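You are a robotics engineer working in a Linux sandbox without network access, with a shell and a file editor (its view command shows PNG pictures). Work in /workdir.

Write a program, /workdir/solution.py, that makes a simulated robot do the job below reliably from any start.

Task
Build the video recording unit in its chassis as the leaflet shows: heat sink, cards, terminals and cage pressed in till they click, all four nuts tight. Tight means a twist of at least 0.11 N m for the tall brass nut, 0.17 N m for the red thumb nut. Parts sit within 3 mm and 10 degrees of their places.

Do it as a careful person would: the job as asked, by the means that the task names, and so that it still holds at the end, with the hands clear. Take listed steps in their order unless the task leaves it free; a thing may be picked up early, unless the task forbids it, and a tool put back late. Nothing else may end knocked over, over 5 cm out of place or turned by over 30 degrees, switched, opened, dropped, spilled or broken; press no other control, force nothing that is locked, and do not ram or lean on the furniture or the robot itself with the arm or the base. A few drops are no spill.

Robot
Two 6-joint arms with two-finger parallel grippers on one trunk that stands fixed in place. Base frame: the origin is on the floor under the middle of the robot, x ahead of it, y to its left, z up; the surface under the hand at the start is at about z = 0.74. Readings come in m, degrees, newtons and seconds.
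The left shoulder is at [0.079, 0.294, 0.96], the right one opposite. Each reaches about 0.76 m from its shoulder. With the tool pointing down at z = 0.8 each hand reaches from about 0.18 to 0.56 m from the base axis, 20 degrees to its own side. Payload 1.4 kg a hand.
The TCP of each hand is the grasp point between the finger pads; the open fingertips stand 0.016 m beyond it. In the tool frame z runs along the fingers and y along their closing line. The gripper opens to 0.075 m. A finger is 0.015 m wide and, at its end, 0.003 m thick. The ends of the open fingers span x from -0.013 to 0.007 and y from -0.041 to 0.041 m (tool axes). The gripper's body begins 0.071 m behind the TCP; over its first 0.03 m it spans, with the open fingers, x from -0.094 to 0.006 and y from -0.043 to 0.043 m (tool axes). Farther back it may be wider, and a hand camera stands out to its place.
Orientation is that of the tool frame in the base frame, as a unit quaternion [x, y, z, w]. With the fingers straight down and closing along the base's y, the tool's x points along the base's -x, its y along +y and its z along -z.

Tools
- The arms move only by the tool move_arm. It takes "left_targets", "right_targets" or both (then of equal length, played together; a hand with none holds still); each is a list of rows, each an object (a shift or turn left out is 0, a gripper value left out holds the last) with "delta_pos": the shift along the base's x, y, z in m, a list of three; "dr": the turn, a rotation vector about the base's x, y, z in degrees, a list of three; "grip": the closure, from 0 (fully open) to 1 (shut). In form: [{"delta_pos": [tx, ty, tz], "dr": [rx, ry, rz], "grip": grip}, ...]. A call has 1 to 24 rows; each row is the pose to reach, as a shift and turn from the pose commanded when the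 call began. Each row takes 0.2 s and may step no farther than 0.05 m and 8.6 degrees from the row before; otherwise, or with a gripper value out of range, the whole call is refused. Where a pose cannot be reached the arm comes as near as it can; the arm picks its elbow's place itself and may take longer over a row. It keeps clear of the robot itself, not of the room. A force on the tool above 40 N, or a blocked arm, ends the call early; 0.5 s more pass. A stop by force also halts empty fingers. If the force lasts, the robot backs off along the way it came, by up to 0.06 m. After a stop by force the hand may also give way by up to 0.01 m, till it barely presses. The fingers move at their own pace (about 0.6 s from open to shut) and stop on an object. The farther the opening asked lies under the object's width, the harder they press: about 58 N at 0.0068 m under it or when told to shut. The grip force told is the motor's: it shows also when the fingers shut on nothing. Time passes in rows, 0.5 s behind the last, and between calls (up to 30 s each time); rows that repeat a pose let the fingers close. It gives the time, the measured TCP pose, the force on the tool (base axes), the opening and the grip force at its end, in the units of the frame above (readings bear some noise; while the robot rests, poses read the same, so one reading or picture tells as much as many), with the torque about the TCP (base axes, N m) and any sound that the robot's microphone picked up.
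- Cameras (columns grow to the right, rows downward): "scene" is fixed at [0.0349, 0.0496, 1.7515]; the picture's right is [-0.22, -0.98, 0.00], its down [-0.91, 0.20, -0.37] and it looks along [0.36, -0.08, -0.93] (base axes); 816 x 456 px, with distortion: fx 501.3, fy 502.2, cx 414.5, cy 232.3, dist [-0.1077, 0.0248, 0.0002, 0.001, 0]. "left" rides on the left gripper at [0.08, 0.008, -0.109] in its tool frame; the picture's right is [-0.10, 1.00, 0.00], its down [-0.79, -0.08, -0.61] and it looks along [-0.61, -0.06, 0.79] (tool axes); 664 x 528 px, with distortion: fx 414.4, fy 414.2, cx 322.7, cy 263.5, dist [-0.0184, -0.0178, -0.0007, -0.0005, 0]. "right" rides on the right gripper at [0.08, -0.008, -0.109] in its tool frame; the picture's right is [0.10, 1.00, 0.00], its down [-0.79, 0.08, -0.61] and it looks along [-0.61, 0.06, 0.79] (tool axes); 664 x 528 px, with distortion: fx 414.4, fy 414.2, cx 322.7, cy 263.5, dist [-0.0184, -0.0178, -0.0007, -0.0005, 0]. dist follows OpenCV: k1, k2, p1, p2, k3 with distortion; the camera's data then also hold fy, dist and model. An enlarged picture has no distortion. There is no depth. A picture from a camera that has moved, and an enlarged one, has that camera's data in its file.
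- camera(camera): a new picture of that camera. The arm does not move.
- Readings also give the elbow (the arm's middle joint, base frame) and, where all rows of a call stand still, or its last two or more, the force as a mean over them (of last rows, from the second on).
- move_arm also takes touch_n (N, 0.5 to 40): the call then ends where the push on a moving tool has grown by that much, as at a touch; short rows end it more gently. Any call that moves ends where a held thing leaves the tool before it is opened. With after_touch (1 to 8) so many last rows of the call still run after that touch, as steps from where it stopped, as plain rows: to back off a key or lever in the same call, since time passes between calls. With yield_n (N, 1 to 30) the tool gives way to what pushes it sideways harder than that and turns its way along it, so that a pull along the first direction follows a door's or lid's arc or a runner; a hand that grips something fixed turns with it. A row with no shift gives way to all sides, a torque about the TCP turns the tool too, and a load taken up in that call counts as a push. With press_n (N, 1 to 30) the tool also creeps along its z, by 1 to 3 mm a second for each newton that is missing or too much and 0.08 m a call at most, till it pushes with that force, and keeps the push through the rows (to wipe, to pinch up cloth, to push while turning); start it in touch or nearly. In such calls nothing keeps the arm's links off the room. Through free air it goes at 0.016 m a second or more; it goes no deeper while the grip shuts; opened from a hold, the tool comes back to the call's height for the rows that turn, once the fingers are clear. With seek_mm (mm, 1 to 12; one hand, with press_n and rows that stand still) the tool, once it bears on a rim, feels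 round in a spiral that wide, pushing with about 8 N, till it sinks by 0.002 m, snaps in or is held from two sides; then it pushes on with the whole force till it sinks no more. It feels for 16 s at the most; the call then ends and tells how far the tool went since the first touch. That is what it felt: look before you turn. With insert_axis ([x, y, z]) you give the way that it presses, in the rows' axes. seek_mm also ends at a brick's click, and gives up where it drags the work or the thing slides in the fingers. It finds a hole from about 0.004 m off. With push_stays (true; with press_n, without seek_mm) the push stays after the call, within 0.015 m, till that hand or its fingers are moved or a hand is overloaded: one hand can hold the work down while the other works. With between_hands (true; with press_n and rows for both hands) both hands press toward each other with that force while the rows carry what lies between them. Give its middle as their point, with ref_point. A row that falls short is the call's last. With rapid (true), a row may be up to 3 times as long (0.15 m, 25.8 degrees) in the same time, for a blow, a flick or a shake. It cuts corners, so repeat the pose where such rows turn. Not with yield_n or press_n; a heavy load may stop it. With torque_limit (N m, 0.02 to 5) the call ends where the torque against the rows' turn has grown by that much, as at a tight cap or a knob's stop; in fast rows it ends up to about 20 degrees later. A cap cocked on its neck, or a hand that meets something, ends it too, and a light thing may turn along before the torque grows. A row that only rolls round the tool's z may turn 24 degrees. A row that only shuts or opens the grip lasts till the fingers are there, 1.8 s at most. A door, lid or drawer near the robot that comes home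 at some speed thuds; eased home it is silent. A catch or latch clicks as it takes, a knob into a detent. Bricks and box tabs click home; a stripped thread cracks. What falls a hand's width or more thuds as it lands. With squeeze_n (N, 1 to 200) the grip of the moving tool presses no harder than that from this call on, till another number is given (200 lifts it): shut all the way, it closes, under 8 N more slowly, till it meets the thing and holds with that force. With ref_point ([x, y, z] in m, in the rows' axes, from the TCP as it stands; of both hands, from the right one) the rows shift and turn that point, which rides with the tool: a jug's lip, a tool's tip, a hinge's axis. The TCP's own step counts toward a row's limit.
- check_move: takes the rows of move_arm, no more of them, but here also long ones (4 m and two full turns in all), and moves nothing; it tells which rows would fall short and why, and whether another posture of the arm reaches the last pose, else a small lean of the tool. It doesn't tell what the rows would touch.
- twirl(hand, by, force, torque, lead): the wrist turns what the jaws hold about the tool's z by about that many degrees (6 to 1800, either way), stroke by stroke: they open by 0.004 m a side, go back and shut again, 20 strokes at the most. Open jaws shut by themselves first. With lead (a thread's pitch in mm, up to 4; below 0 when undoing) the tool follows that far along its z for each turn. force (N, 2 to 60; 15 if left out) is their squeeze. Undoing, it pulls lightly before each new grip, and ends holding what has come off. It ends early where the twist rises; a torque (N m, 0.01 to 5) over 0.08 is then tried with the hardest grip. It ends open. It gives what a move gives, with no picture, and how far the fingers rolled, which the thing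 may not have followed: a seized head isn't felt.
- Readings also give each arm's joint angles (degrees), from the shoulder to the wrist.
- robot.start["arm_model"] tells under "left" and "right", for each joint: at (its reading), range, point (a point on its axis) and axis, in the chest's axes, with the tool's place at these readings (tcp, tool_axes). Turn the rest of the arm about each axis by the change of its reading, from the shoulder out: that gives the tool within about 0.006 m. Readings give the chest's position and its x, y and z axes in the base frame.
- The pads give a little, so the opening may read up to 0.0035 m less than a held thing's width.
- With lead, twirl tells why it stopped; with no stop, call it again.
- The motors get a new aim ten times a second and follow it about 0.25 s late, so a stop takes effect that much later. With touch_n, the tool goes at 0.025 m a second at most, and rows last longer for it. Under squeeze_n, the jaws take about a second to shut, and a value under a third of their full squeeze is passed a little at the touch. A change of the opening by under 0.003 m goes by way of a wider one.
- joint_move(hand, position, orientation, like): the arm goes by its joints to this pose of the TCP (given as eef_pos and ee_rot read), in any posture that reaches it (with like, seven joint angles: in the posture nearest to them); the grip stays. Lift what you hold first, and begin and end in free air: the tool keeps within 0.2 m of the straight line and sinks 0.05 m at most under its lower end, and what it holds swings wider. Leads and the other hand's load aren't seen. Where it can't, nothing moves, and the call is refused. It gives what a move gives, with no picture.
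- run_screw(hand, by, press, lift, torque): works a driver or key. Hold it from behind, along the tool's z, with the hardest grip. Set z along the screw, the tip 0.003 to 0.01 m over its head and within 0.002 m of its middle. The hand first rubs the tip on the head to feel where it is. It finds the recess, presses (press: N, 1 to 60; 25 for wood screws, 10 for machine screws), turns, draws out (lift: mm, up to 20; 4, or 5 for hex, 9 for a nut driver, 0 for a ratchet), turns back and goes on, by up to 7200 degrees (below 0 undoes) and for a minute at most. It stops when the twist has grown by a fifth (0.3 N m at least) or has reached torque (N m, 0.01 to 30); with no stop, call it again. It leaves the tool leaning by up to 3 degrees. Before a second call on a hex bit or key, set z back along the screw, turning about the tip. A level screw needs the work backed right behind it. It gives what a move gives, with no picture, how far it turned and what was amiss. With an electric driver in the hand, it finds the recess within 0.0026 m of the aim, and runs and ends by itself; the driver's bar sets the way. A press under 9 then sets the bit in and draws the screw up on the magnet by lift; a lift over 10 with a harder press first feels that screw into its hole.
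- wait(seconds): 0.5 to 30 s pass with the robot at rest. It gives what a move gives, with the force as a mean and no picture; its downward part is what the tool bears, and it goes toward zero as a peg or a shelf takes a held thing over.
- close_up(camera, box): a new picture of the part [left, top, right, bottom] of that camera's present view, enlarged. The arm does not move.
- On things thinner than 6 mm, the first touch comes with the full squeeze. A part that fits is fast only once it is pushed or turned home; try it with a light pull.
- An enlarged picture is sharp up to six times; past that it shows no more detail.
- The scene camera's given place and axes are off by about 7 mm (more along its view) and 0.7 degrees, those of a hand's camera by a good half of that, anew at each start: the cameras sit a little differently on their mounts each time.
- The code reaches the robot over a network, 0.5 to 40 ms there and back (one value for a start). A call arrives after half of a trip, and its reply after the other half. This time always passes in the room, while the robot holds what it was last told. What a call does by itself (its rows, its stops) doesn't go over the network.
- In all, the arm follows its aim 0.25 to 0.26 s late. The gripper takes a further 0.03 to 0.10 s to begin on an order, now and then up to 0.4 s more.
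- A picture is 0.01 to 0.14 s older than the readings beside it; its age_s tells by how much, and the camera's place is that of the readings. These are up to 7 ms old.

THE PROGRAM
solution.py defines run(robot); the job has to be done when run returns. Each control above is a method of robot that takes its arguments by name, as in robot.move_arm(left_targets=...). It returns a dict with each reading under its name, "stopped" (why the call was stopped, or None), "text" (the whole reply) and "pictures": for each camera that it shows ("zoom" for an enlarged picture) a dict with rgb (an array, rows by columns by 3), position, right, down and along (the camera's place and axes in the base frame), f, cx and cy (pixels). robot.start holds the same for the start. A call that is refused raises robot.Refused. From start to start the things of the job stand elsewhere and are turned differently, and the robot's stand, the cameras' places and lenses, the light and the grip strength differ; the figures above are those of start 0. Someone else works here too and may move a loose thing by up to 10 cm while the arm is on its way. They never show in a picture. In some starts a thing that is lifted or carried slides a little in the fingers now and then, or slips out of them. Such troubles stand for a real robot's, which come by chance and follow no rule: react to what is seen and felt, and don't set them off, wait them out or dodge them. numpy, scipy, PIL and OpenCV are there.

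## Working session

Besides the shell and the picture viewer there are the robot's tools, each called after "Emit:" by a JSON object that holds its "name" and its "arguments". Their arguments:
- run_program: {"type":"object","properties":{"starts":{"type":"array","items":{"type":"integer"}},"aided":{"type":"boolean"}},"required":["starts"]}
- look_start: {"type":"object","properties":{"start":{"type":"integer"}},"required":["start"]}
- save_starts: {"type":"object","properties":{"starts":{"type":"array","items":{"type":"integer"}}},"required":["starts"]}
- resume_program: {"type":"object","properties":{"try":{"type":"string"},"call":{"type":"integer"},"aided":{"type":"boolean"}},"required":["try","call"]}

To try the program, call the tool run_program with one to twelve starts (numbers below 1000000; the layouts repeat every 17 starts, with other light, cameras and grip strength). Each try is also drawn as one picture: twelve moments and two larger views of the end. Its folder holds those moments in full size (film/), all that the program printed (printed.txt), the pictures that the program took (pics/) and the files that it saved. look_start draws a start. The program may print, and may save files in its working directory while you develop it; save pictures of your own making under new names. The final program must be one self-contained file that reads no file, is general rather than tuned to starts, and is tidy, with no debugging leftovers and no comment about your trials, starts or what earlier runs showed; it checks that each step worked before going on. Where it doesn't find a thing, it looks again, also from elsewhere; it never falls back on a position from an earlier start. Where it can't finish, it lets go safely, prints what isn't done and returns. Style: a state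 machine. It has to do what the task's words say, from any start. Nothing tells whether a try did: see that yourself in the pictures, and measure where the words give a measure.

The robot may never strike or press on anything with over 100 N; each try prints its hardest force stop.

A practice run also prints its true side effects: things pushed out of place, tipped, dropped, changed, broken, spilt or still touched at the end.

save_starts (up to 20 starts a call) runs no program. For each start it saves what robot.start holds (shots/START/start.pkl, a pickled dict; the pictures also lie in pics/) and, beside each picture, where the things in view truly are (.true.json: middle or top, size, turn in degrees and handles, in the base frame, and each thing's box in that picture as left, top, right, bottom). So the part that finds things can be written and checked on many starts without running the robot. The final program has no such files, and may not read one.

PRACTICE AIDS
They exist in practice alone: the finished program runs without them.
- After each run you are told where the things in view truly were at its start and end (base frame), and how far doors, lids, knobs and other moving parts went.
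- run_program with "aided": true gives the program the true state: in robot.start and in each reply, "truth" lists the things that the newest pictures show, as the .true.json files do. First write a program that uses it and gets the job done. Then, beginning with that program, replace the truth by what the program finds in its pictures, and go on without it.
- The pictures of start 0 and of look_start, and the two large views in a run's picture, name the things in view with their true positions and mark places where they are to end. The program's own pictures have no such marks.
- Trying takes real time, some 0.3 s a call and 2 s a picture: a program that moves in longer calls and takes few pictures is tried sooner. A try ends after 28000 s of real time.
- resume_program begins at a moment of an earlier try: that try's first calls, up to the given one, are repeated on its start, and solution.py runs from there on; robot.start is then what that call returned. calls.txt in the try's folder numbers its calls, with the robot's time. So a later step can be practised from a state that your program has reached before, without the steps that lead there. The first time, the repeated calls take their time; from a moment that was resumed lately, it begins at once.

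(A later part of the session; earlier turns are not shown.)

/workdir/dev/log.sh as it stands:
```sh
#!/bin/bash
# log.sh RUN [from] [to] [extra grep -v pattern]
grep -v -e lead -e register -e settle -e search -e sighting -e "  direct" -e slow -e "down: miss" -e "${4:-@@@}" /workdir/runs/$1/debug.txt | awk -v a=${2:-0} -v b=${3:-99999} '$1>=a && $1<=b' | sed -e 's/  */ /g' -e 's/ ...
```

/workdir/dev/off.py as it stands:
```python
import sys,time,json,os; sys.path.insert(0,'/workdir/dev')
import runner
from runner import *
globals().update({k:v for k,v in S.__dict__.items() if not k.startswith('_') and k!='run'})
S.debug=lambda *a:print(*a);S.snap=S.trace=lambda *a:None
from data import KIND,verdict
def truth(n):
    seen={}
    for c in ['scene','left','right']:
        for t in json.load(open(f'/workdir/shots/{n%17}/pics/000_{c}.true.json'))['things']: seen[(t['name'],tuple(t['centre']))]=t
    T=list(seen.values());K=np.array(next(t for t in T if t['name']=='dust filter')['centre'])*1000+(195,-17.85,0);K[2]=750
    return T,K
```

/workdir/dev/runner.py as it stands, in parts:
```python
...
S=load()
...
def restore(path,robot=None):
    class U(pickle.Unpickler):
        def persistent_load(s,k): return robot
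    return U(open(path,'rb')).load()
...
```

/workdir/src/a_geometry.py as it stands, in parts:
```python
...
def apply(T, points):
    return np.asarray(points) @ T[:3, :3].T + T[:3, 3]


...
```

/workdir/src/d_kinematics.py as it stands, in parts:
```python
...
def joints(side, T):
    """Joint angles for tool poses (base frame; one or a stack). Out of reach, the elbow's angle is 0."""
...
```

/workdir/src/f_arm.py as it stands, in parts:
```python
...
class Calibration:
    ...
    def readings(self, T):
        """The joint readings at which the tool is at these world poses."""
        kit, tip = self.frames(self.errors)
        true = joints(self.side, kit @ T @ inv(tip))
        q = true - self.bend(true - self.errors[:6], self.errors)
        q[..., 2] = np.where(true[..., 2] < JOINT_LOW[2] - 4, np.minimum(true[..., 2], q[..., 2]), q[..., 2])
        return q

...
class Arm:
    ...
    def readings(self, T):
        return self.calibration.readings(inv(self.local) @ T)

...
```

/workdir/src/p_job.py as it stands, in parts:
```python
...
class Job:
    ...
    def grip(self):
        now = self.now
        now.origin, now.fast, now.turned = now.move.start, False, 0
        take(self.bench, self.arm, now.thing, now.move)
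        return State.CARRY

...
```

```bash
cd /workdir && cat src/b_models.py
```

```text
# ------------------------------------------------------------------------------------------------------ models

TABLE_Z, TABLE_FRONT = -10.0, -295.0
MAT = ((-254.3, 92.9), (-325.8, 291.5))
FLOOR_Z, BOARD_Z, PCB = 6.0, 10.0, 1.6
BOARD_AT = np.array([10.0, 35.0, BOARD_Z])
STUDS = ((30.0, -5.0), (-24.0, 75.0))
STUD_TOP = 21.0
POSTS = ((53.0, -24.5), (-53.0, -24.5))
SHOULDER_Z, POST_TOP = 82.0, 95.0
LID_Z, LID_HEIGHT = 20.0, 66.0


def at(x, y, z):
    return np.array([x, y, z], float)


def block(middle, size, z, colour, drawn=True):
    return box(span(middle[0], size[0]), span(middle[1], size[1]), z, colour, drawn)


def fence(middle, size, wall, z, colour):
    """Four plain walls of the given outer size."""
    (x, y), (a, b) = middle, size
    return [solid for s in (-0.5, 0.5) for solid in (block((x + s * (a - wall), y), (wall, b), z, colour),
                                                     block((x, y + s * (b - wall)), (a - 2 * wall, wall), z, colour))]


def chassis_solids():
    floor = (FLOOR_Z, BOARD_Z)
    solids = [block((0, 0), (125, 185), (0, FLOOR_Z), "grey")]
    solids += fence((0, 0), (130, 190), 2.5, (0, 24.5), "black") + fence((0, 0), (146, 206), 7.7, (0, 6), "wood")
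    for x, y in STUDS:
        solids += [barrel(at(x, y, FLOOR_Z), 3.8, 4, "brass"), barrel(at(x, y, BOARD_Z), 1.9, STUD_TOP - BOARD_Z - 1, "brass")]
    for x, y in POSTS:
        solids += [barrel(at(x, y, FLOOR_Z), 4.35, SHOULDER_Z - FLOOR_Z, "steel"),
                   barrel(at(x, y, SHOULDER_Z), 2.4, POST_TOP - SHOULDER_Z - 1, "steel")]
    for x, y in ((50, 79), (48, 41), (6, 35), (-30, -9), (-30, 29)):
        solids.append(barrel(at(x, y, FLOOR_Z), 3.8, floor[1] - floor[0], "black"))
    for s in (-1, 1):
        solids += [block((0, -60 + 29.1 * s), (60, 2.6), (FLOOR_Z, 15), "black"),
                   block((56.15 * s, -60), (2.6, 40), (FLOOR_Z, 15), "black")]
    solids += socket((-48, 40), (11.8, 41.7), (FLOOR_Z, 20), 2.1, 1.7, "black")
    return solids + socket((-58, 40), (4.4, 41.7), (FLOOR_Z, 19.7), 2.1, 1.7, "black")


HOLDERS = {
    "power card": ((-170, 262.8), (43.8, 3.8), 10), "terminal a": ((-170, 202.8), (8.6, 24.5), 5),
    "terminal b": ((-170, 137.8), (8.6, 24.5), 5), "coin cell": ((-170, 77.8), (21.8, 5), 10),
    "fan": ((-132, 17.8), (11.8, 41.8), 6), "filter": ((-195, 17.8), (4.8, 41.8), 14),
    "memory card": ((-75, 167.8), (3.8, 55.8), 10), "disk a": ((-160, -157.2), (101.8, 16.8), 9.5),
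    "disk b": ((-160, -222.2), (101.8, 16.8), 9.5)}


def holder_solids():
    solids = [block((32, y), (70, 6), (0, 7.7), "wood") for y in (199.8, 259.8)]
    for middle, opening, height in HOLDERS.values():
        solids += fence(middle, np.add(opening, 9.2), 4.6, (0, height), "wood")
    return solids


def board_model():
    def slot(middle, outer, top, colour):
        return socket(middle, np.subtract(outer, 5.2), (PCB, top), 2.6, 1.5, colour)

    solids = [block((0, 0), (94, 108), (0, PCB), "pcb"), block((-4, 4), (24, 24), (PCB, 2.5), "steel"),
              block((-3, -24), (7.5, 12), (PCB, 14.7), "yellow")]
    solids += [block((x, -24), (5.25, 12), (PCB, 14.7), "black") for x in (-9.375, 3.375)]
    solids += slot((-38, -8), (8.4, 60.4), 8.7, "white") + slot((10, 42), (48.4, 8.4), 8.6, "black")
    solids += slot((-16, -40), (26, 9), 8.7, "black") + slot((-4, 4), (38.2, 38.2), 4.6, "black")
    solids += slot((36, 22), (11.3, 27.4), 7.4, "green") + slot((36, -10), (11.3, 27.4), 7.4, "green")
    chips = ((41, 46, 6, 6), (39, -42, 8, 10), (22, 12, 6, 10), (22, -6, 6, 8), (16, -22, 6, 8), (16, 29.5, 10, 7),
             (0, 29.5, 6, 7), (-16, 29.5, 8, 7), (-28, -0.5, 4, 19), (-38, -46, 10, 6))
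    solids += [block(c[:2], c[2:], (PCB, 2.05), "black") for c in chips]
    return Model(solids, [ring(at(x, y, BOARD_Z + PCB) - BOARD_AT, r) for x, y in STUDS for r in (2.6, 5.1)])


def terminal_model():
    places = 4.52 * np.arange(-2, 3)
    return Model([block((0, 0), (9.85, 23.8), (6, 18.1), "green"), block((0, 0), (6, 22), (0, 6), "green")],
                 [ring(at(0, y, 18.2), 1.5, 2, 16) for y in places]
                 + [patch(x, span(y, 2.8), (8.2, 12.2)) for y in places for x in (-5, 5)], 0.6,
                 paints=[barrel(at(0, y, 17.5), 1.5, 1, "steel") for y in places]
                 + [block((0, y), (11, 2.8), (8.2, 12.2), "black") for y in places])


def cage_model():
    solids = [block((0, 0), (108, 54), (0, 2.3), "teal"), block((0, 0), (44, 3.8), (2.3, 40), "teal")]
    return Model(solids + [s for y in (-16, 16) for s in socket((0, y), (102.2, 16.6), (2.3, 22), 2.8, 1.5, "teal")])


def lid_model():
    under, plate = SHOULDER_Z - LID_Z, LID_HEIGHT + 4
    solids = fence((0, 0), (137, 197), 2, (0, under), "black")
    solids += [block((0, 0), (137, 197), (under, LID_HEIGHT), "black"), block((0, 0), (28, 89.6), (LID_HEIGHT, plate), "steel")]
    solids += [block((6.3 * k, 0), (2.8, 89.6), (plate, 83), "steel") for k in range(-2, 3)]
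    return Model(solids, [ring(at(x, y, LID_HEIGHT), 3.1) for x, y in POSTS], 2.0)


CHASSIS = Model(chassis_solids(), step=2.0)
FIXTURES = Model(holder_solids())
KIT = Model(CHASSIS.solids + FIXTURES.solids + [box(*MAT, (TABLE_Z, 0), "mat")], step=2.0)
SURROUNDINGS = Model([box((-55, 300), (312, 700), (TABLE_Z, 55), "tray"), box((-270, 90), (-700, -352), (TABLE_Z, 45), "tray"),
                      box((95, 400), (-700, -300), (TABLE_Z, 40), "cloth"),
                      Solid([(x, y, z) for x, z in ((100, TABLE_Z), (175, 260), (260, TABLE_Z)) for y in (-200, 200)], "paper")])
TRUNK = Model([box((-200, 145), (-380, 380), (500, 841), "trunk")]
              + [barrel(at(60, y, 500), 78, 530, "trunk") for y in (-300, 300)])
TRUNK_SEEN = Model([box((-200, 138), (-360, 360), (700, 835), "trunk")])
MODELS = {
    "board": board_model(),
    "brass nut": Model([barrel(at(0, 0, 0), 5.5, 13, "brass"), barrel(at(0, 0, 13), 7.75, 9, "brass")],
                       [ring(at(0, 0, z), 2.35) for z in (0, 22)], 0.6),
    "coin cell": Model([barrel(at(0, -1.6, 10), 10, 3.2, "steel", 1)], step=0.7),
    "heat sink": Model([block((0, 0), (32, 32), (0, 4.3), "steel")]
                       + [block((0, 30 * (k / 7 - 0.5)), (32, 2), (4.3, 18.3), "steel") for k in range(8)], step=1.0),
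    "power card": Model([block((0, 0), (42, 2), (0, 32), "red"), block((0, 0), (16, 10), (10.8, 28.8), "yellow")]
                        + [block((x, 0), (6, 4.7), (10.8, 28.8), "black") for x in (-15, 15)], step=0.7),
    "memory card": Model([block((0, 0), (2, 54), (0, 28), "blue")]
                         + [block((0, 12.7 * (k - 1.5)), (4.4, 10), (10, 25), "black") for k in range(4)], step=1.0),
    "terminal": terminal_model(),
    "fan": Model([block((0, 0), (9.5, 39.7), (0.15, 39.85), "black")],
                 [ring(at(x, 0, 20), r, 0) for x in (-4.85, 4.85) for r in (7.8, 18.5)], 1.0,
                 paints=[barrel(at(-6, 0, 20), 7.8, 12, "white", 0)]),
    "filter": Model([block((0, 0), (3, 40), (0, 56), "blue")], [patch(x, span(0, 34.5), (3, 42)) for x in (-1.5, 1.5)], 1.0,
                    paints=[block((0, 0), (4, 34.5), (3, 42), "steel")]),
    "cage": cage_model(),
    "disk": Model([block((0, 0), (100, 15), (0, 70), "black")], paints=[block((0, 0), (94, 16), (3, 67), "label")]),
    "lid": lid_model(),
    "red nut": Model([barrel(at(0, 0, 0), 5.8, 5, "red"), barrel(at(0, 0, 5), 11.8, 9, "red")],
                     [ring(at(0, 0, z), 2.85) for z in (0, 14)], 0.6)}

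# The finger's sections from its tip back: z, the x of its slanted edge and its thickness.
FINGER = ((16, -5.2, 2.8), (0.5, -18.7, 5.4), (-11, -31.5, 7.4), (-34, -60, 17), (-47, -94, 23.5), (-68, -94, 23.5))
FINGER_FRONT, WIDEST = 6.0, 75.0


def finger_solids(width):
    return [Solid([(x, sign * (width / 2 + y), z) for z, back, thick in pair for x in (FINGER_FRONT, back) for y in (0, thick)],
                  "hand") for sign in (-1, 1) for pair in zip(FINGER, FINGER[1:])]


def body_solids(side):
    eye = 8 * SIDES[side]
    cube = at(86, eye, -116) + np.array(list(itertools.product((-11.5, 11.5), repeat=3))) @ spin(37.6 * Y)
    return [box((-94, 6), (-43, 43), (-86, -56), "hand"), box((-94, -70), (-20, 20), (-112, -86), "hand"),
            barrel(at(-44, 0, -205), 30, 120, "hand"), box((-15, 80), span(eye, 11), (-122, -110), "hand"),
            Solid(cube, "hand")]


@functools.lru_cache(64)
def hand_cover(width):
    """What the hand hides from its own camera."""
    return Model(finger_solids(width) + [box((-94, 6), (-43 - width / 4, 43 + width / 4), (-86, -54), "hand")], halo=1.0)


def finger_outlines(width):
    """The lines that bound both fingers in the picture of their own camera."""
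    lines = ([(-5.13, 0, 16), (-18.66, 0, 0.5), (-38.18, 1.96, -17), (-60.14, 0.16, -34)],
             [(6, 2.81, 15.36), (6, 7.41, -11.11), (6, 16.43, -33)], [(6, 2, 16), (6, 0, 16), (-5.13, 0, 16)])
    marks = [(np.array(line) + width / 2 * Y) * (1, sign, 1) for line in lines for sign in (-1, 1)]
    return Model([box((-1, 1), (-1, 1), (40, 41), "hand", False)], marks, 0.8)
```

```bash
cd /workdir && ls runs/026_start7/states | tail -42 | head -14 | tr '\n' ' '; cat dev/pt.py; cat dev/sn.py; cat > tmp/q1.py <<'EOF'
import sys;sys.path.insert(0,'/workdir/dev')
from runner import *
import runner
S.debug=lambda *a:None
for f in sys.argv[1:]:
    j=restore(f);m=j.now.move
    T=m.start@m.pick
    print(T.round(2));print(m.grip.round(2))
    print('tips',S.apply(T,[(x,y,16) for x in(-5,6) for y in(-14,14)]).round(1).tolist())
EOF
python tmp/q1.py runs/026_start7/states/0664_recover.pkl runs/026_start1/states/0696_recover.pkl
```

```text
0655_next_step.pkl 0655_plan.pkl 0655_search.pkl 0664_recover.pkl 0666_plan.pkl 0666_search.pkl 0673_recover.pkl 0678_locate.pkl 0686_plan.pkl 0694_recover.pkl 0696_plan.pkl 0696_search.pkl 0701_recover.pkl 0704_plan.pkl """Offline planner test: pt.py 0,1,2 [kinds] [v]"""
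import sys; sys.path.insert(0,'/workdir/dev')
from off import *
def bench_of(n):
    f=f'runs/012_start{n}/end.pkl'
    if not os.path.exists(f): f=sorted(glob.glob(f'runs/019_start{n}/states/*next_step.pkl'))[0]
    job=restore(f);b=job.bench;T,K=truth(n)
    for a in job.arms.values(): a.wary=0
    for t in list(b.things):
        if t.kind!='red nut' and t.kind not in KEPT_IN.values() and min([verdict(S,t.kind,t.T,x,K)[0] for x in T if KIND.get(x['name'])==t.kind],default=0)>25: b.things.remove(t)
    if n==3: b.things.append(Thing('red nut',pose((-281,-148,-10)),None))
    if n==13: b.things.append(Thing('red nut',pose((-272,-200,-10)),None))
    return job,b,K
def upto(n,k):
    job,b,K=bench_of(n)
    for seat in LEAFLET[:k]:
        if b.loose(seat.kind): th=b.loose(seat.kind)[0];th.T=pose(seat.place);th.seated=True
    return job,b
PR=dict(left=0,right=0,regrasp=6,direct=0,delay=1)
if __name__=='__main__':
    only=sys.argv[2].split(',') if len(sys.argv)>2 and sys.argv[2] else None;V=len(sys.argv)>3
    S.debug=lambda *a:out.append(' '.join(map(str,a)).replace('np.float64','').replace('  ','')) if V else None
    for n in map(int,sys.argv[1].split(',')):
        job,b,K=bench_of(n);rng=np.random.default_rng(0);t0=time.time();line=[]
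        for i,seat in enumerate(LEAFLET):
            kind=seat.kind
            if not b.loose(kind): line.append(kind[:4]+'?');continue
            th=b.loose(kind)[0];out=[];worst=0
            for k in range(6 if not only or str(i) in only else 0):
                c,m=plan(b,job.arms,th,seat,dict(PR,delay=1+4*k),rng);worst=max(worst,c)
                if m is None: out.append('FAIL at %s up %s'%(th.middle.round(),th.T[2,:3]));break
                A,E=m.start@m.pick,m.end@m.grip
                out.append('%.0f%s w%d %d>%d%s'%(c,m.side[0]+('~%d'%angle(m.end[:3,2],Z) if m.onto=='seat' and kind not in ROUND and angle(m.end[:3,2],Z)%90>1 else ''),m.width,angle(A[:3,2],-Z),angle(E[:3,2],-Z),'' if m.onto=='seat' else ' '+m.onto[:4]))
                if m.onto=='seat': break
                th.T=m.rest
            th.T=pose(seat.place);th.seated=True
            if out and (worst>float(os.environ.get('OVER',9)) or only): line.append(f'{i}'+kind[:4]+'['+'; '.join(out)+']')
        print('==',n,(K-(560,-13,750)).round()[:2],*line,'%.0fs'%(time.time()-t0),flush=True)
import sys; sys.path.insert(0,'/workdir/dev')
from dbg import *
import os
# sn.py run from to [cols] [w] [every]
r=glob.glob('/workdir/runs/'+sys.argv[1])[0];a,b=int(sys.argv[2]),int(sys.argv[3]);A=[int(x) for x in sys.argv[4:]]+[None]*3
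F=[f for f in sorted(glob.glob(r+'/snaps/*.jpg')) if a<=int(os.path.basename(f)[:4])<=b][::A[2] or 1]
sheet([np.array(Image.open(f)) for f in F],'/workdir/tmp/a.png',A[0] or 5,A[1] or 360);print(len(F))
[[  -0.02    0.99    0.14    0.57]
 [   0.99   -0.      0.16 -228.77]
 [   0.16    0.14   -0.98   97.29]
 [   0.      0.      0.      1.  ]]
[[-0.    1.    0.    0.  ]
 [ 0.99  0.    0.16 -3.7 ]
 [ 0.16  0.   -0.99 97.86]
 [ 0.    0.    0.    1.  ]]
tips [[-11.0, -231.1, 78.9], [16.7, -231.2, 82.8], [-11.2, -220.3, 80.7], [16.5, -220.4, 84.5]]
[[  -0.01   -0.98    0.21  -11.67]
 [  -1.      0.02    0.05 -219.74]
 [  -0.05   -0.2    -0.98   95.83]
 [   0.      0.      0.      1.  ]]
[[ 0.    1.    0.    0.  ]
 [ 1.    0.   -0.05  1.19]
 [-0.05  0.   -1.   97.21]
 [ 0.    0.    0.    1.  ]]
tips [[5.4, -214.2, 83.3], [-22.0, -213.6, 77.6], [5.3, -225.2, 82.7], [-22.1, -224.6, 77.0]]
```

```bash
cd /workdir && n=$(grep "== board" runs/026_start2/debug.txt | awk '{print $1}'); W=170 dev/log.sh 026_start2 $n $((n+130)) "register|settle|UNSTEADY" | head -60; n=$(grep "== board" runs/026_start4/debug.txt | awk '{print $1}'); W=170 dev/log.sh 026_start4 $n $((n+60)) "register|settle" | head -30
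```

```text
 47 70.2 == board [10. 35. 10.]
 47 70.2 plan 17.9 left w8 lean 54>54 onto seat [27. 221. 15.] > [10. 35. 10.]
 51 79.3 true [26.0, 222.8, 15.0] yaw -22.0 tilt 0 [8.0, 23.0]
 51 79.3 seen 0.61 c0.66 s0.86 moved 3.5 0.1
 53 82.7 at grip: miss [0.6 -0.4 1.] 0.4 force [-2.2 1.5 0.1]
 54 83.8 closed: width 7.0 of 8.4 squeeze 47.3 miss [-1.2 0.6 -1.1]
 61 92.4 true [10.0, 51.8, 110.0] yaw -89.0 tilt 4 [98.0, 121.0]
 61 92.4 held 0.47/0.61 e52/99 from anchor [5.2 -0.1 -2.4 -0.3 0.7 0.] SLID
 61 92.4 plan 34.6 left w8 lean 54>54 onto ground [27. 224. 14.] > [-131. 385. -10.]
 63 101.3 UNSTEADY left [0. -0. 0.3 -2.5 -0.9 0.8] [6.4 -0.9 4.6 0. -2.9 -1.]
 66 102.3 true [-97.0, 377.8, 27.0] yaw -62.0 tilt 11 [6.0, 47.0]
 66 102.3 held 0.33/0.43 e9/26 from anchor [6.1 -0. 1.1 -0.9 7.9 2.4] SLID
 66 102.3 plan 19.4 left w8 lean 60>57 onto seat [27. 224. 14.] > [10. 35. 10.]
 68 112.0 UNSTEADY left [0. 0.3 0.3 0.6 -0. 0.] [-3. 2. -6.8 0.6 1.1 0.]
 71 113.0 true [4.0, 42.8, 58.0] yaw -89.0 tilt 5 [45.0, 72.0]
 71 113.0 held 0.67/0.67 e70/70 from anchor [0.6 -0.1 1.6 -0.5 2. 1.5] 
 74 116.9 MOVED left [-1. -0.9 0.5 -0. 0.2 0.]
 75 118.0 UNSTEADY left [-0.1 -0.1 0.5 -0.2 0.1 0.] [-1.2 0. -2.1 0.2 0.2 -0.]
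 78 119.0 true [6.0, 33.8, 41.0] yaw -89.0 tilt 8 [27.0, 56.0]
 78 119.0 held 0.58/0.58 e51/51 from anchor [1. -0. 1.5 -0.2 2.2 1.] 
 81 120.8 true [4.0, 34.8, 49.0] yaw -89.0 tilt 7 [34.0, 63.0]
 81 120.8 MOVED left [-0.7 -1.3 0.6 -0.1 0.1 -0.]
 83 121.9 true [4.0, 34.8, 49.0] yaw -89.0 tilt 7 [34.0, 63.0]
 83 121.9 held 0.58/0.73 e51/81 from anchor [3.5 0.1 7.6 0.2 4.3 0.9] SLID
 85 126.2 lowered to 5.0: [0.6 0.4 2.1 0.1 0.2 0.3] 
 88 129.0 push 2: off [1.5 -0.3 1.] turn [-0.2 -0.1 0.2] F [3.2 -2.5 2.5] w 7.1 
 90 129.0 true [10.0, 34.8, 36.0] yaw -89.0 tilt 8 [20.0, 52.0]
 90 129.0 held 0.00/0.50 e-0/24 from anchor [0.3 0.1 -16.7 0.1 -15.9 -0.5] SLID
 90 129.0 seen at [0.7 8.1 10.8 -16.9 0.2 0.5]
 91 132.1 !! move_arm stopped in row 9 (left hand): the force on the tool passed its limit at 40 N (the readings are from after the stop); the commanded pose is now the m
 92 133.3 !! wait stopped (left hand): the force on the tool passed its limit at 40 N (the readings are from after the stop); the commanded pose is now the measured one
 92 133.3 UNSTEADY left [0. 2.2 3. 2.4 0.1 0.] [-20.2 12.1 -47.3 3.8 6.5 0.]
 93 134.4 UNSTEADY left [-0. 1.2 -2.4 0.3 0.1 0.] [4.1 -2.2 1.2 -0.4 -0.8 0.]
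 94 135.4 wiggle: off [-10.1 7.8 0.1] turn [-3.7 -3. -1.4] 
 96 137.3 UNSTEADY left [0. 0.4 0.5 0.4 -0.1 0.1] [-3.5 2.4 -7.7 0.6 1.1 -0.]
 97 138.3 push 2: off [-15.9 12.2 12.6] turn [-1. -2.2 -0.4] F [-3.1 2.1 0.6] w 7.1 
 99 138.3 true [-15.0, 43.8, 35.0] yaw -89.0 tilt 7 [19.0, 51.0]
 99 138.3 held 0.27/0.62 e-12/98 from anchor [-6.6 -0.6 5.5 0.5 4. -0.1] SLID
 99 138.3 seen at [-16.3 4.5 13.8 3.6 -1.7 -0.3]
 99 138.3 TROUBLE in lower: the board does not go in
 101 141.9 UNSTEADY left [0. -0. 0.4 -0. 0. -0.] [-1. 0.9 -2.2 0.2 0.3 0.1]
 107 147.6 true [-1.0, 42.8, 92.0] yaw -89.0 tilt 5 [79.0, 104.0]
 107 147.6 held 0.66/0.66 e111/111 from anchor [-0.2 -0.2 0.6 -0.5 0. -0.8] 
 114 155.2 true [14.0, 33.8, 39.0] yaw -89.0 tilt 6 [26.0, 52.0]
 114 155.2 held 0.65/0.65 e106/107 from anchor [-0.1 -0.2 0.2 -0.4 -0. -1.1] 
 115 159.1 !! move_arm stopped in row 9 (left hand): the force on the tool passed its limit at 40 N (the readings are from after the stop); the commanded pose is now the 
 116 160.1 UNSTEADY left [0.1 -0.2 1.1 -0.4 0. -0.1] [-1.6 1.7 -4.4 0.3 0.5 0.1]
 117 161.2 TROUBLE in lower: the arm was stopped
 124 168.0 true [14.0, 33.8, 107.0] yaw -90.0 tilt 8 [93.0, 121.0]
 124 168.0 held 0.61/0.62 e88/94 from anchor [-0.6 -0. 0.8 0.2 0.8 -1.9] 
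 130 175.1 true [12.0, 36.8, 35.0] yaw -89.0 tilt 4 [23.0, 47.0]
 130 175.1 held 0.64/0.64 e90/90 from anchor [-0.4 -0.1 0.4 0.2 0.7 -2.] 
 132 179.0 !! wait stopped (left hand): the force on the tool passed its limit at 40 N (the readings are from after the stop); the commanded pose is now the measured one
 132 179.0 UNSTEADY left [0. 0.5 3.5 -0.7 -0.4 0.3] [-9.6 4.8 -25.7 1.3 2.7 -0.4]
 133 180.0 UNSTEADY left [0. 1.6 -1.4 1.8 -0.2 0.] [-4.7 2.5 -11.4 0.8 1.8 -0.1]
 134 181.0 UNSTEADY left [-0. -0.4 -0.1 -0.3 0.1 0.] [2.2 -1.2 5.3 -0.3 -0.7 0.]
 134 181.0 lowered to 5.0: [-4.2 1.5 13.6 -2.8 -3.7 -1.] 
 136 182.8 UNSTEADY left [0. 0.2 0.1 0.6 -0. 0.3] [-2.6 1.6 -4.4 0.5 0.7 -0.2]
 137 183.8 push 2: off [-11.6 4.6 8.4] turn [-1.5 -2. -0.8] F [-8.1 4.2 -0.2] w 7.1 
 139 183.8 true [-2.0, 37.8, 33.0] yaw -91.0 tilt 6 [19.0, 47.0]
 53 76.6 == board [10. 35. 10.]
 53 76.6 plan 17.4 left w12 lean 12>21 onto ground [3. 192. 16.] > [-211. 384. -10.]
 57 86.4 true [3.0, 191.8, 15.0] yaw -180.0 tilt 9 [0.0, 30.0]
 57 86.4 seen 0.80 c0.35 s0.91 moved 1.8 0.3
 60 90.5 at grip: miss [0.6 0. 0.9] 0.3 force [0.4 0.8 -0.3]
 61 91.7 closed: width 11.1 of 12.0 squeeze 48.2 miss [0.4 0.1 0.6]
 68 102.8 true [-210.0, 381.8, 12.0] yaw 0.0 tilt 1 [3.0, 21.0]
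 68 102.8 held 0.73/0.73 e289/290 from anchor [0.6 -0.1 0. 0.1 0.1 0.4] 
 71 104.6 true [-214.0, 383.8, 5.0] yaw 0.0 tilt 1 [-3.0, 14.0]
 71 104.6 held 0.73/0.73 e293/294 from anchor [0.6 -0.1 0. 0.1 0.1 0.4] 
 72 107.2 lowered to 0.0: [-1.1 -0.1 1. -0.2 0.5 0.2] 
 76 111.9 plan 9.4 right w8 lean 36>36 onto seat [-211. 384. -3.] > [10. 35. 10.]
 82 125.5 true [-213.0, 384.8, -3.0] yaw 0.0 tilt 0 [-10.0, 5.0]
 82 125.5 CRASH Traceback (most recent call last):
 82 125.5 GIVE UP board
 85 128.7 == brass nut [30. -5. 11.6]
 85 128.7 plan 2.5 right w16 lean 30>30 onto seat [-251. 1. 11.] > [30. -5. 12.]
 89 140.1 true [-251.0, 1.8, 11.0] yaw 106.0 tilt 0 [0.0, 22.0]
 89 140.1 true [-194.0, -121.2, 11.0] yaw 96.0 tilt 0 [0.0, 22.0]
 89 140.1 seen 0.87 c0.84 s1.00 moved 0.7 0.1
 93 149.5 at grip: miss [0.8 0.2 0.7] 0.1 force [-1. 0. -0.1]
 94 150.8 closed: width 14.8 of 16.0 squeeze 42.8 miss [-0.6 -0.5 0.2]
 99 156.5 true [30.0, -5.2, 47.0] yaw 118.0 tilt 0 [36.0, 58.0]
 99 156.5 true [-194.0, -121.2, 11.0] yaw 96.0 tilt 0 [0.0, 22.0]
 99 156.5 held 0.85/0.86 e34/35 from anchor [-0.1 0.1 -0. -0.1 -0.1 -0.2] 
 102 158.1 true [28.0, -6.2, 40.0] yaw 118.0 tilt 0 [29.0, 51.0]
 102 158.1 true [-194.0, -121.2, 11.0] yaw 96.0 tilt 0 [0.0, 22.0]
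 102 158.1 MOVED right [-0.7 1.4 -0. -0. 0.1 0.1]
 104 159.3 true [28.0, -6.2, 40.0] yaw 118.0 tilt 0 [29.0, 51.0]
 104 159.3 true [-194.0, -121.2, 11.0] yaw 96.0 tilt 0 [0.0, 22.0]
```

```bash
cd /workdir && python dev/sn.py 026_start2 51 114 4 400; n=$(grep "== board" runs/026_start14/debug.txt | awk '{print $1}'); W=150 dev/log.sh 026_start14 $n $((n+75)) "register|settle|UNSTEADY|MOVED" | head -50
```

```text
10
 51 73.9 == board [10. 35. 10.]
 51 73.9 plan 7.2 left w8 lean 27>27 onto seat [38. 233. 8.] > [10. 35. 10.]
 55 80.2 true [32.0, 229.8, 15.0] yaw -90.0 tilt 0 [8.0, 23.0]
 55 80.2 seen 0.64 c0.71 s0.81 moved 10.7 0.4
 59 87.8 at grip: miss [0.2 -0.4 0.9] 0.1 force [2.4 0.1 -0.4]
 60 88.8 closed: width 6.8 of 8.4 squeeze 54.6 miss [-0.3 -1.1 0.9]
 66 95.5 true [6.0, 45.8, 45.0] yaw -90.0 tilt 0 [37.0, 52.0]
 66 95.5 held 0.51/0.51 e166/166 from anchor [0.4 0. -0.9 -0.1 0.1 -0.] 
 70 98.8 true [9.0, 37.8, 34.0] yaw -90.0 tilt 0 [26.0, 42.0]
 70 98.8 held 0.53/0.53 e177/177 from anchor [0.4 0. -0.8 -0.1 0.3 -0.] 
 72 103.0 lowered to 5.0: [1.6 0. 13.1 -0. -0.7 0.1] 
 74 104.7 push 2: off [1.2 -0.3 7.4] turn [-0.1 -0.6 0.] F [-1.9 0.2 2.8] w 6.8 
 76 104.7 true [10.0, 36.8, 31.0] yaw -90.0 tilt 0 [23.0, 39.0]
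 76 104.7 held 0.52/0.52 e165/165 from anchor [0.4 0. -0.9 -0.1 0.4 -0.] 
 76 104.7 seen at [-0.3 1.6 13.5 -0.1 -0.6 0.2]
 77 109.9 !! move_arm stopped in row 18 (left hand): the force on the tool passed its limit at 40 N (the readings are from after the stop); the comman
 78 110.9 UNSTEADY left [0. -0.8 -0.7 -0.2 -0. 0.1] [4.9 -3.2 11.5 -0.9 -1.4 -0.1]
 79 111.9 wiggle: off [-4.3 -1.8 1.9] turn [-0.2 0.4 -0.7] 
 81 113.9 UNSTEADY left [-0.1 0.3 -1.1 0.2 0.1 -0.] [1.7 -1.9 2.5 -0.2 -0.5 -0.]
 82 114.9 push 2: off [-4. 0.2 8.1] turn [-0. 0.6 0.2] F [3.6 -2. 5.4] w 6.8 
 84 114.9 true [3.0, 36.8, 30.0] yaw -90.0 tilt 0 [23.0, 38.0]
 84 114.9 held 0.53/0.53 e162/162 from anchor [0.2 -0.1 -0.6 -1. 0.6 0.3] 
 84 114.9 seen at [-7.5 0.8 12. 0. 0.1 0.2]
 84 114.9 TROUBLE in lower: the board does not go in
 86 118.7 UNSTEADY left [0. 0.2 -0. 0.3 -0.2 0.1] [-1.1 0.7 -1.8 0.1 0.4 -0.1]
 91 123.1 true [12.0, 38.8, 48.0] yaw -90.0 tilt 2 [38.0, 58.0]
 91 123.1 held 0.54/0.54 e185/186 from anchor [0.2 -0.1 -0.7 -0.8 0.5 0.2] 
 95 126.7 true [10.0, 39.8, 34.0] yaw -90.0 tilt 1 [26.0, 43.0]
 95 126.7 held 0.53/0.53 e173/177 from anchor [0.2 -0.1 -0.9 -0.8 1. 0.3] 
 97 130.8 UNSTEADY left [-0. 0.7 0.1 1. 0.1 0.] [-5.5 3.2 -8.8 1. 1.5 -0.]
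 98 131.8 lowered to 5.0: [3.8 -4.1 16. -0.3 -1.2 0.2] 
 100 133.5 push 2: off [2. -1.5 7.6] turn [-0.1 -0.8 0.2] F [-0.2 0.3 3.] w 6.8 
 102 133.5 true [6.0, 34.8, 31.0] yaw -90.0 tilt 1 [22.0, 39.0]
 102 133.5 held 0.52/0.52 e170/171 from anchor [-0. -0.1 -0.7 -0.8 1.7 0.3] 
 102 133.5 seen at [-3.8 -0.9 13. 0.4 -0.7 0.2]
 103 136.2 !! move_arm stopped in row 4 (left hand): the force on the tool passed its limit at 40 N (the readings are from after the stop); the comman
 104 137.2 wiggle: off [-3.2 0.3 1.3] turn [0.4 -1. -0.3] 
 106 139.0 UNSTEADY left [-0. -0.1 3. -0.4 -0. 0.] [-8.4 5.1 -15.2 1.4 2.2 -0.]
 107 140.0 push 2: off [-1.6 1.6 7.7] turn [-0.1 -0.8 -0.] F [-14.5 8.2 3.4] w 6.8 
 109 140.0 true [6.0, 33.8, 31.0] yaw -90.0 tilt 1 [23.0, 39.0]
 109 140.0 held 0.52/0.52 e169/170 from anchor [-0.1 -0.2 -0.8 -0.9 2. 0.5] 
 109 140.0 seen at [-4.2 -1.7 12.5 0. -0.9 -0.2]
 109 140.0 TROUBLE in lower: the board does not go in
 111 143.5 UNSTEADY left [-0. -0.3 0.3 -2. 0.1 -0.] [6.3 -4.3 2.8 -1. -1.7 -0.]
 116 149.8 UNSTEADY left [-0. 0.3 -0.2 0.2 -0.1 -0.] [-1. 0. -2.6 0.1 0.4 -0.]
 119 150.8 true [22.0, 31.8, 106.0] yaw -91.0 tilt 7 [90.0, 121.0]
 119 150.8 held 0.52/0.52 e168/169 from anchor [-0.1 -0. -0.8 -0.6 1.9 0.4] 
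 124 156.6 true [10.0, 34.8, 37.0] yaw -90.0 tilt 1 [29.0, 46.0]
 124 156.6 held 0.51/0.51 e161/160 from anchor [-0.1 -0.1 -0.9 -0.5 2.1 0.4] 
 125 159.9 lowered to 5.0: [0.9 -0.6 3.3 -0.2 -0.1 -0.3] 
```

View /workdir/tmp/a.png

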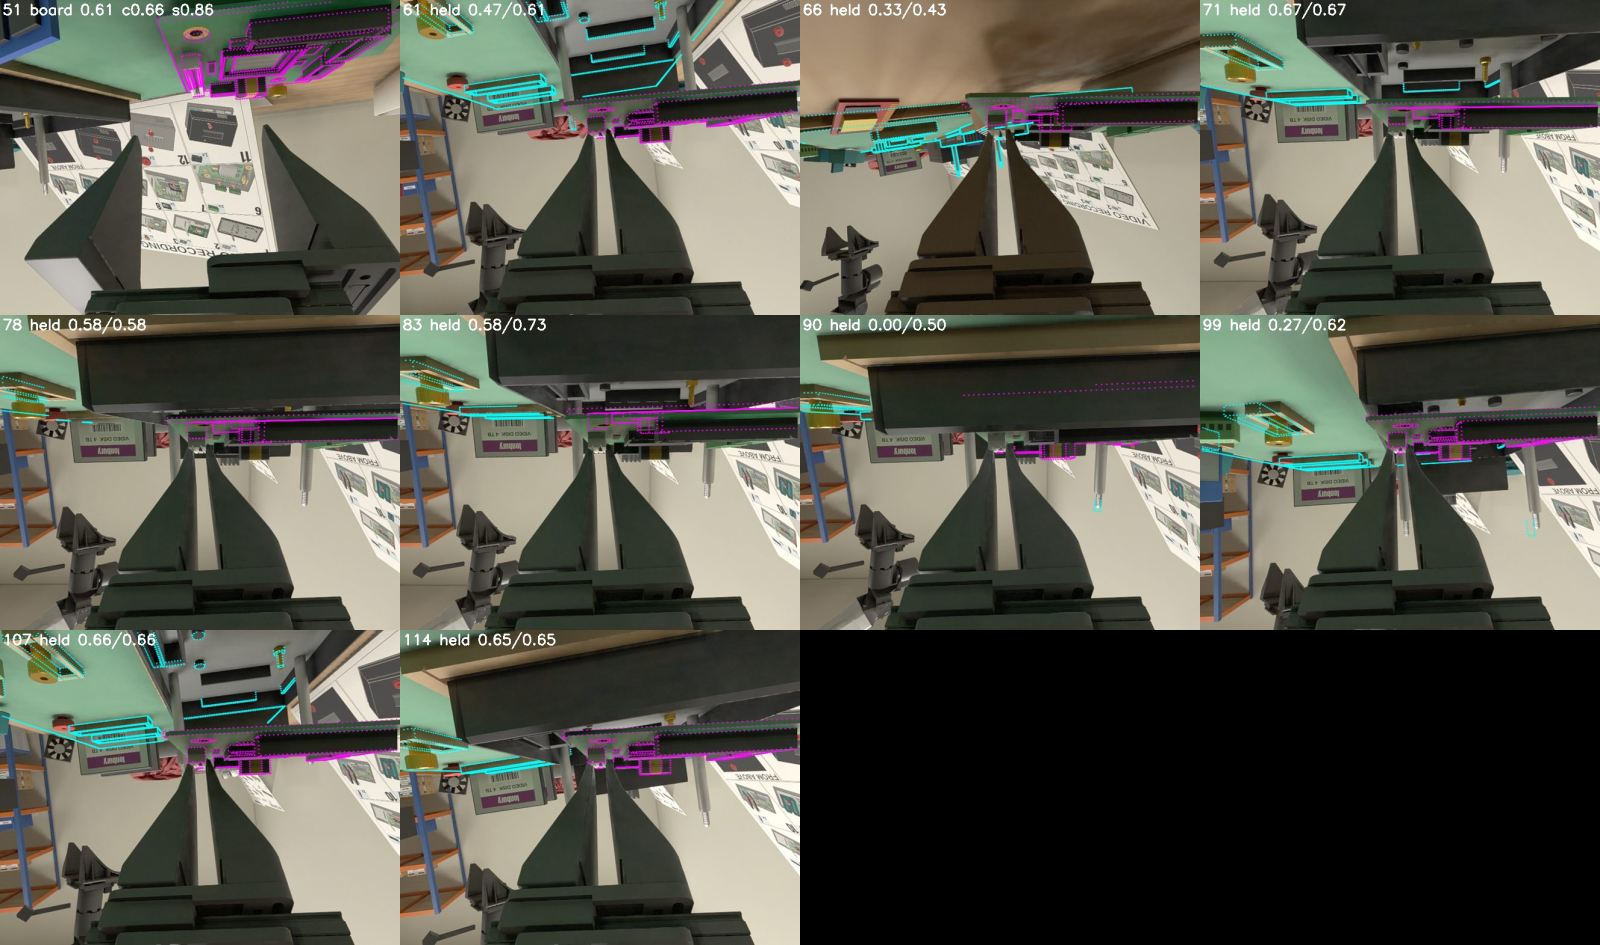

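```bash
cd /workdir && cat src/d_kinematics.py; sed -n '72,80p;103,106p' runs/026_start14/calls.txt | cut -c1-260; cat > tmp/q2.py <<'EOF'
import sys;sys.path.insert(0,'/workdir/dev')
from runner import *
for f in sys.argv[1:]:
    j=restore(f);a=j.arm;m=j.now.move
    print(a.side,'q',a.q.round(1),'aim',S.joints(a.side,a.aim).round(1),'seat q',a.readings(m.end@m.grip).round(1),'err',a.calibration.errors[:9].round(1))
EOF
python tmp/q2.py runs/026_start14/states/0084_recover.pkl runs/026_start14/states/0109_recover.pkl runs/026_start2/states/0099_recover.pkl
```

```text
# -------------------------------------------------------------------------------------------------- kinematics

SHOULDER, SHOULDER_OUT, UPPER, FORE, WRIST = np.array([60.0, 300.0, 960.0]), 20.0, 264.0, 252.24, 74.0
FLANGE = np.array([-44.0, 0.0, -166.3])
JOINT_LOW = np.array([-115.0, -80.0, 16.0, -69.0, -82.0, -112.0])
JOINT_HIGH = np.array([115.0, 110.0, 145.0, 97.0, 82.0, 112.0])
DOWN = np.diag([-1.0, 1.0, -1.0])
TRUNK_ZONE = (162.0, 852.0)


def chain(side, q):
    """The tool's pose and each joint's point and axis (base frame) for joint angles: waist, shoulder, elbow,
    wrist pitch, wrist yaw and roll."""
    q = np.radians(q)
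    out, across = np.array([np.cos(q[0]), np.sin(q[0]), 0]), np.array([-np.sin(q[0]), np.cos(q[0]), 0])
    lean = np.cumsum(q[1:4])[:, None]
    links = np.sin(lean) * out + np.cos(lean) * Z
    base = SHOULDER * (1, SIDES[side], 1)
    points = np.cumsum([base, SHOULDER_OUT * out, *(links * [[UPPER], [FORE], [WRIST]]), 0 * Z], axis=0)
    hinge = np.cos(lean[2]) * out - np.sin(lean[2]) * Z
    z, sideways = np.cos(q[4]) * links[2] + np.sin(q[4]) * across, np.cos(q[4]) * across - np.sin(q[4]) * links[2]
    R = np.array([np.cos(q[5]) * hinge + np.sin(q[5]) * sideways, np.cos(q[5]) * sideways - np.sin(q[5]) * hinge, z]).T
    return pose(points[4] - R @ FLANGE, R), points, np.array([Z, across, across, across, -hinge, z])


def forward(side, q):
    """The rotations and places (base frame) of the tool for a stack of joint angles."""
    lean = np.cumsum(q[:, 1:4], 1)
    R = Rotation.from_euler("ZY", np.c_[q[:, 0], lean[:, 2]], degrees=True)
    R = (R * Rotation.from_euler("XZ", q[:, 4:] * (-1, 1), degrees=True)).as_matrix()
    out, up = (f(np.radians(lean)) @ (UPPER, FORE, WRIST) for f in (np.sin, np.cos))
    wrist = np.c_[(out + SHOULDER_OUT)[:, None] * np.c_[np.cos(np.radians(q[:, 0])), np.sin(np.radians(q[:, 0]))], up]
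    return R, SHOULDER * (1, SIDES[side], 1) + wrist - R @ FLANGE


def trunk_room(side, q):
    """For a stack of postures: how far the hand stays from the zone that the robot keeps free round its trunk."""
    R, p = map(np.float32, forward(side, q))
    points, corners = hand_outline(side)
    room = (R[:, 0] @ corners.T).min(1) + p[:, 0] - TRUNK_ZONE[0]
    near = room < 20
    x, z = (R[near, k] @ points.T + p[near, k, None] for k in (0, 2))
    room[near] = np.maximum(x - TRUNK_ZONE[0], z - TRUNK_ZONE[1]).min(1)
    return room


@functools.cache
def hand_outline(side):
    """Points along the ridges of the hand, and those of them that span its hull."""
    ridges = [ridge for solid in finger_solids(WIDEST) + body_solids(side) for ridge in solid.ridges()]
    points = np.vstack([*ridges, along(ridges, 15)[0]])
    points = np.float32(points[np.unique(np.floor(points / 14), axis=0, return_index=True)[1]])
    return points, points[ConvexHull(points).vertices]


def joints(side, T):
    """Joint angles for tool poses (base frame; one or a stack). Out of reach, the elbow's angle is 0."""
    x, z = T[..., :3, 0], T[..., :3, 2]
    w = T[..., :3, 3] + T[..., :3, :3] @ FLANGE - SHOULDER * (1, SIDES[side], 1)
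    waist = np.arctan2(w[..., 1], w[..., 0])
    c, s = np.cos(waist), np.sin(waist)
    yaw = np.arcsin(np.clip(c * z[..., 1] - s * z[..., 0], -1, 1))
    lean = np.arctan2(c * z[..., 0] + s * z[..., 1], z[..., 2]) % (2 * np.pi)
    u = np.hypot(w[..., 0], w[..., 1]) - SHOULDER_OUT - WRIST * np.sin(lean)
    v = w[..., 2] - WRIST * np.cos(lean)
    elbow = np.arccos(np.clip((u * u + v * v - UPPER ** 2 - FORE ** 2) / (2 * UPPER * FORE), -1, 1))
    shoulder = np.arctan2(u, v) - np.arctan2(FORE * np.sin(elbow), UPPER + FORE * np.cos(elbow))
    x_out, x_across = c * x[..., 0] + s * x[..., 1], c * x[..., 1] - s * x[..., 0]
    roll = np.arctan2(np.cos(yaw) * x_across - np.sin(yaw) * (np.sin(lean) * x_out + np.cos(lean) * x[..., 2]),
                      np.cos(lean) * x_out - np.sin(lean) * x[..., 2])
    return np.degrees(np.stack([waist, shoulder, elbow, lean - shoulder - elbow, yaw, roll], -1))


def leeway(q):
    """Degrees by which the joint nearest to its limit stays inside it."""
    return np.minimum(q - JOINT_LOW, JOINT_HIGH - q).min(-1)


def jacobian(side, q, point=None):
    """Shift (mm) of the TCP or another point of the tool, and turn (degrees), for a degree of each joint."""
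    T, points, axes = chain(side, q)
    return np.vstack([np.radians(np.cross(axes, (T[:3, 3] if point is None else point) - points)).T, axes.T])
72 103.0 s wait
73 103.7 s move_arm
74 104.7 s wait
75 104.7 s camera
76 104.8 s close_up
77 109.9 s move_arm
78 110.9 s wait
79 111.9 s wait
80 112.9 s move_arm
103 136.2 s move_arm
104 137.2 s wait
105 138.0 s move_arm
106 139.0 s wait
left q [-32.8  75.3  12.3  73.5 -22.3  54. ] aim [-32.7  77.8  11.4  74.  -21.9  54.1] seat q [-32.8  81.6   1.2  77.1 -21.3  54.4] err [ 0.6  2.  -0.6  4.  -1.6  0.1  0.   0.1  1.2]
left q [-32.4  75.5  12.4  71.9 -23.2  54.3] aim [-32.4  83.1   0.6  79.1 -23.3  53.9] seat q [-32.6  82.2   0.   77.8 -21.4  54.5] err [ 0.6  2.2 -0.8  4.  -1.6  0.1 -0.   0.1  1.2]
left q [-30.6  78.   13.1  55.  -37.5  39.5] aim [-30.9  86.5   0.7  63.8 -36.8  38.3] seat q [-27.9  78.5  20.6  40.9 -45.8  38.2] err [ 0.9  1.4 -0.5  4.1 -2.4  8.4  1.   0.3  0.6]
```

```bash
cd /workdir && show(){ n=$(grep "== $2" runs/026_start$1/debug.txt | sed -n "${4:-1}p" | awk '{print $1}'); echo "#### $1 $2"; W=160 dev/log.sh 026_start$1 $n $((n+$3)) "register|settle|UNSTEADY|MOVED|seated" | head -${5:-22}; }; show 5 "heat sink" 25; show 6 "red nut" 25 2; grep -E "==|TROUBLE|GIVE|!!" runs/026_start13/debug.txt | cut -c1-200
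```

```text
#### 5 heat sink
 276 396.7 true [-8.0, -5.1, 21.0] yaw -90.0 tilt 23 [8.0, 35.0]
 276 396.7 seated 0.71 c0.78 s0.93 n99 off [-0. -0.4 -0.1 3. -0. -2.3]
 276 396.7 == heat sink [6. 39. 12.6]
 282 427.5 UNSTEADY right [0.1 -0.2 1.2 -0.5 -0.1 -0.] [-1.7 0. -4.1 -0.2 0.5 0.]
 285 428.5 true [-263.0, 98.8, 7.0] yaw 128.0 tilt 23 [-10.0, 24.0]
 289 434.7 true [-263.0, 98.8, 7.0] yaw 128.0 tilt 23 [-10.0, 24.0]
 289 434.7 located 0.65 c0.82 s0.77 at [125.6 -217.9 16.5] up [-0.38 0.91 -0.16]
 289 434.7 no plan
 289 434.7 GIVE UP heat sink
 292 451.4 == power card [20. 77. 11.6]
 292 451.4 plan 15.9 left w42 lean 9>9 onto ground [-119. 285. 5.] > [-103. 244. 5.]
 296 460.6 true [-119.0, 285.8, 5.0] yaw 60.0 tilt 90 [0.0, 10.0]
 296 460.6 seen 0.90 c0.79 s1.00 moved 0.8 2.1
 298 465.3 at grip: miss [1.3 0.2 -0.8] 0.2 force [0.1 -0.9 0.8]
 299 467.1 closed: width 40.9 of 42.0 squeeze 53.9 miss [2.2 0.8 1.]
#### 6 red nut
 796 1075.2 == red nut [-53. -24.5 86.]
  34   52.7 == board [10. 35. 10.]
  67   91.4 == brass nut [30.  -5.  11.6]
 129  178.7 == brass nut [-24.   75.   11.6]
 188  265.9 == coin cell [-6.  -5.  11.6]
 217  299.1 == heat sink [ 6.  39.  12.6]
 237  341.6 == power card [20.  77.  11.6]
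 324  496.7   !! move_arm left hand out of reach, approached as far as the arm can: row 14 (row 14: the arm would meet the robot's body; short by 0.009 m and 3.0 degrees)
 325  497.7 TROUBLE in search: the arm was stopped on its way
 727 1139.9 GIVE UP power card
 729 1142.8 == memory card [-28.   27.   11.6]
 766 1184.9 == terminal [46.  57.  11.6]
 791 1213.9 == terminal [46.  25.  11.6]
 826 1256.9 == fan [-48.  40.   6.]
 842 1299.2   !! move_arm right hand out of reach, approached as far as the arm can: row 10 (row 10: the arm would meet the robot's body; short by 0.014 m and 8.0 degrees)
 843 1300.2 TROUBLE in approach: the arm was stopped on its way
 854 1325.8   !! move_arm right hand out of reach, approached as far as the arm can: row 15 (row 15: the arm would meet the robot's body; short by 0.006 m and 10.0 degrees)
 855 1326.8 TROUBLE in locate: the arm was stopped on its way
1000 1518.5 GIVE UP fan
1002 1535.8 == filter [-58.  40.   6.]
1048 1591.9 == cage [  0. -60.   6.]
1081 1640.7 == disk [  0.  -44.    8.7]
1112 1684.1 TROUBLE in lower: the disk does not go in
1137 1717.6 == disk [  0.  -76.    8.7]
1166 1751.5 == lid [ 0.  0. 20.]
1202 1807.4 == red nut [ 53.  -24.5  86. ]
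1271 1910.4 == red nut [-53.  -24.5  86. ]
1318 1986.0 TROUBLE in grip: the fingers did not close on the red nut
1786 2621.0 GIVE UP red nut
1788 2624.2 == all done
```

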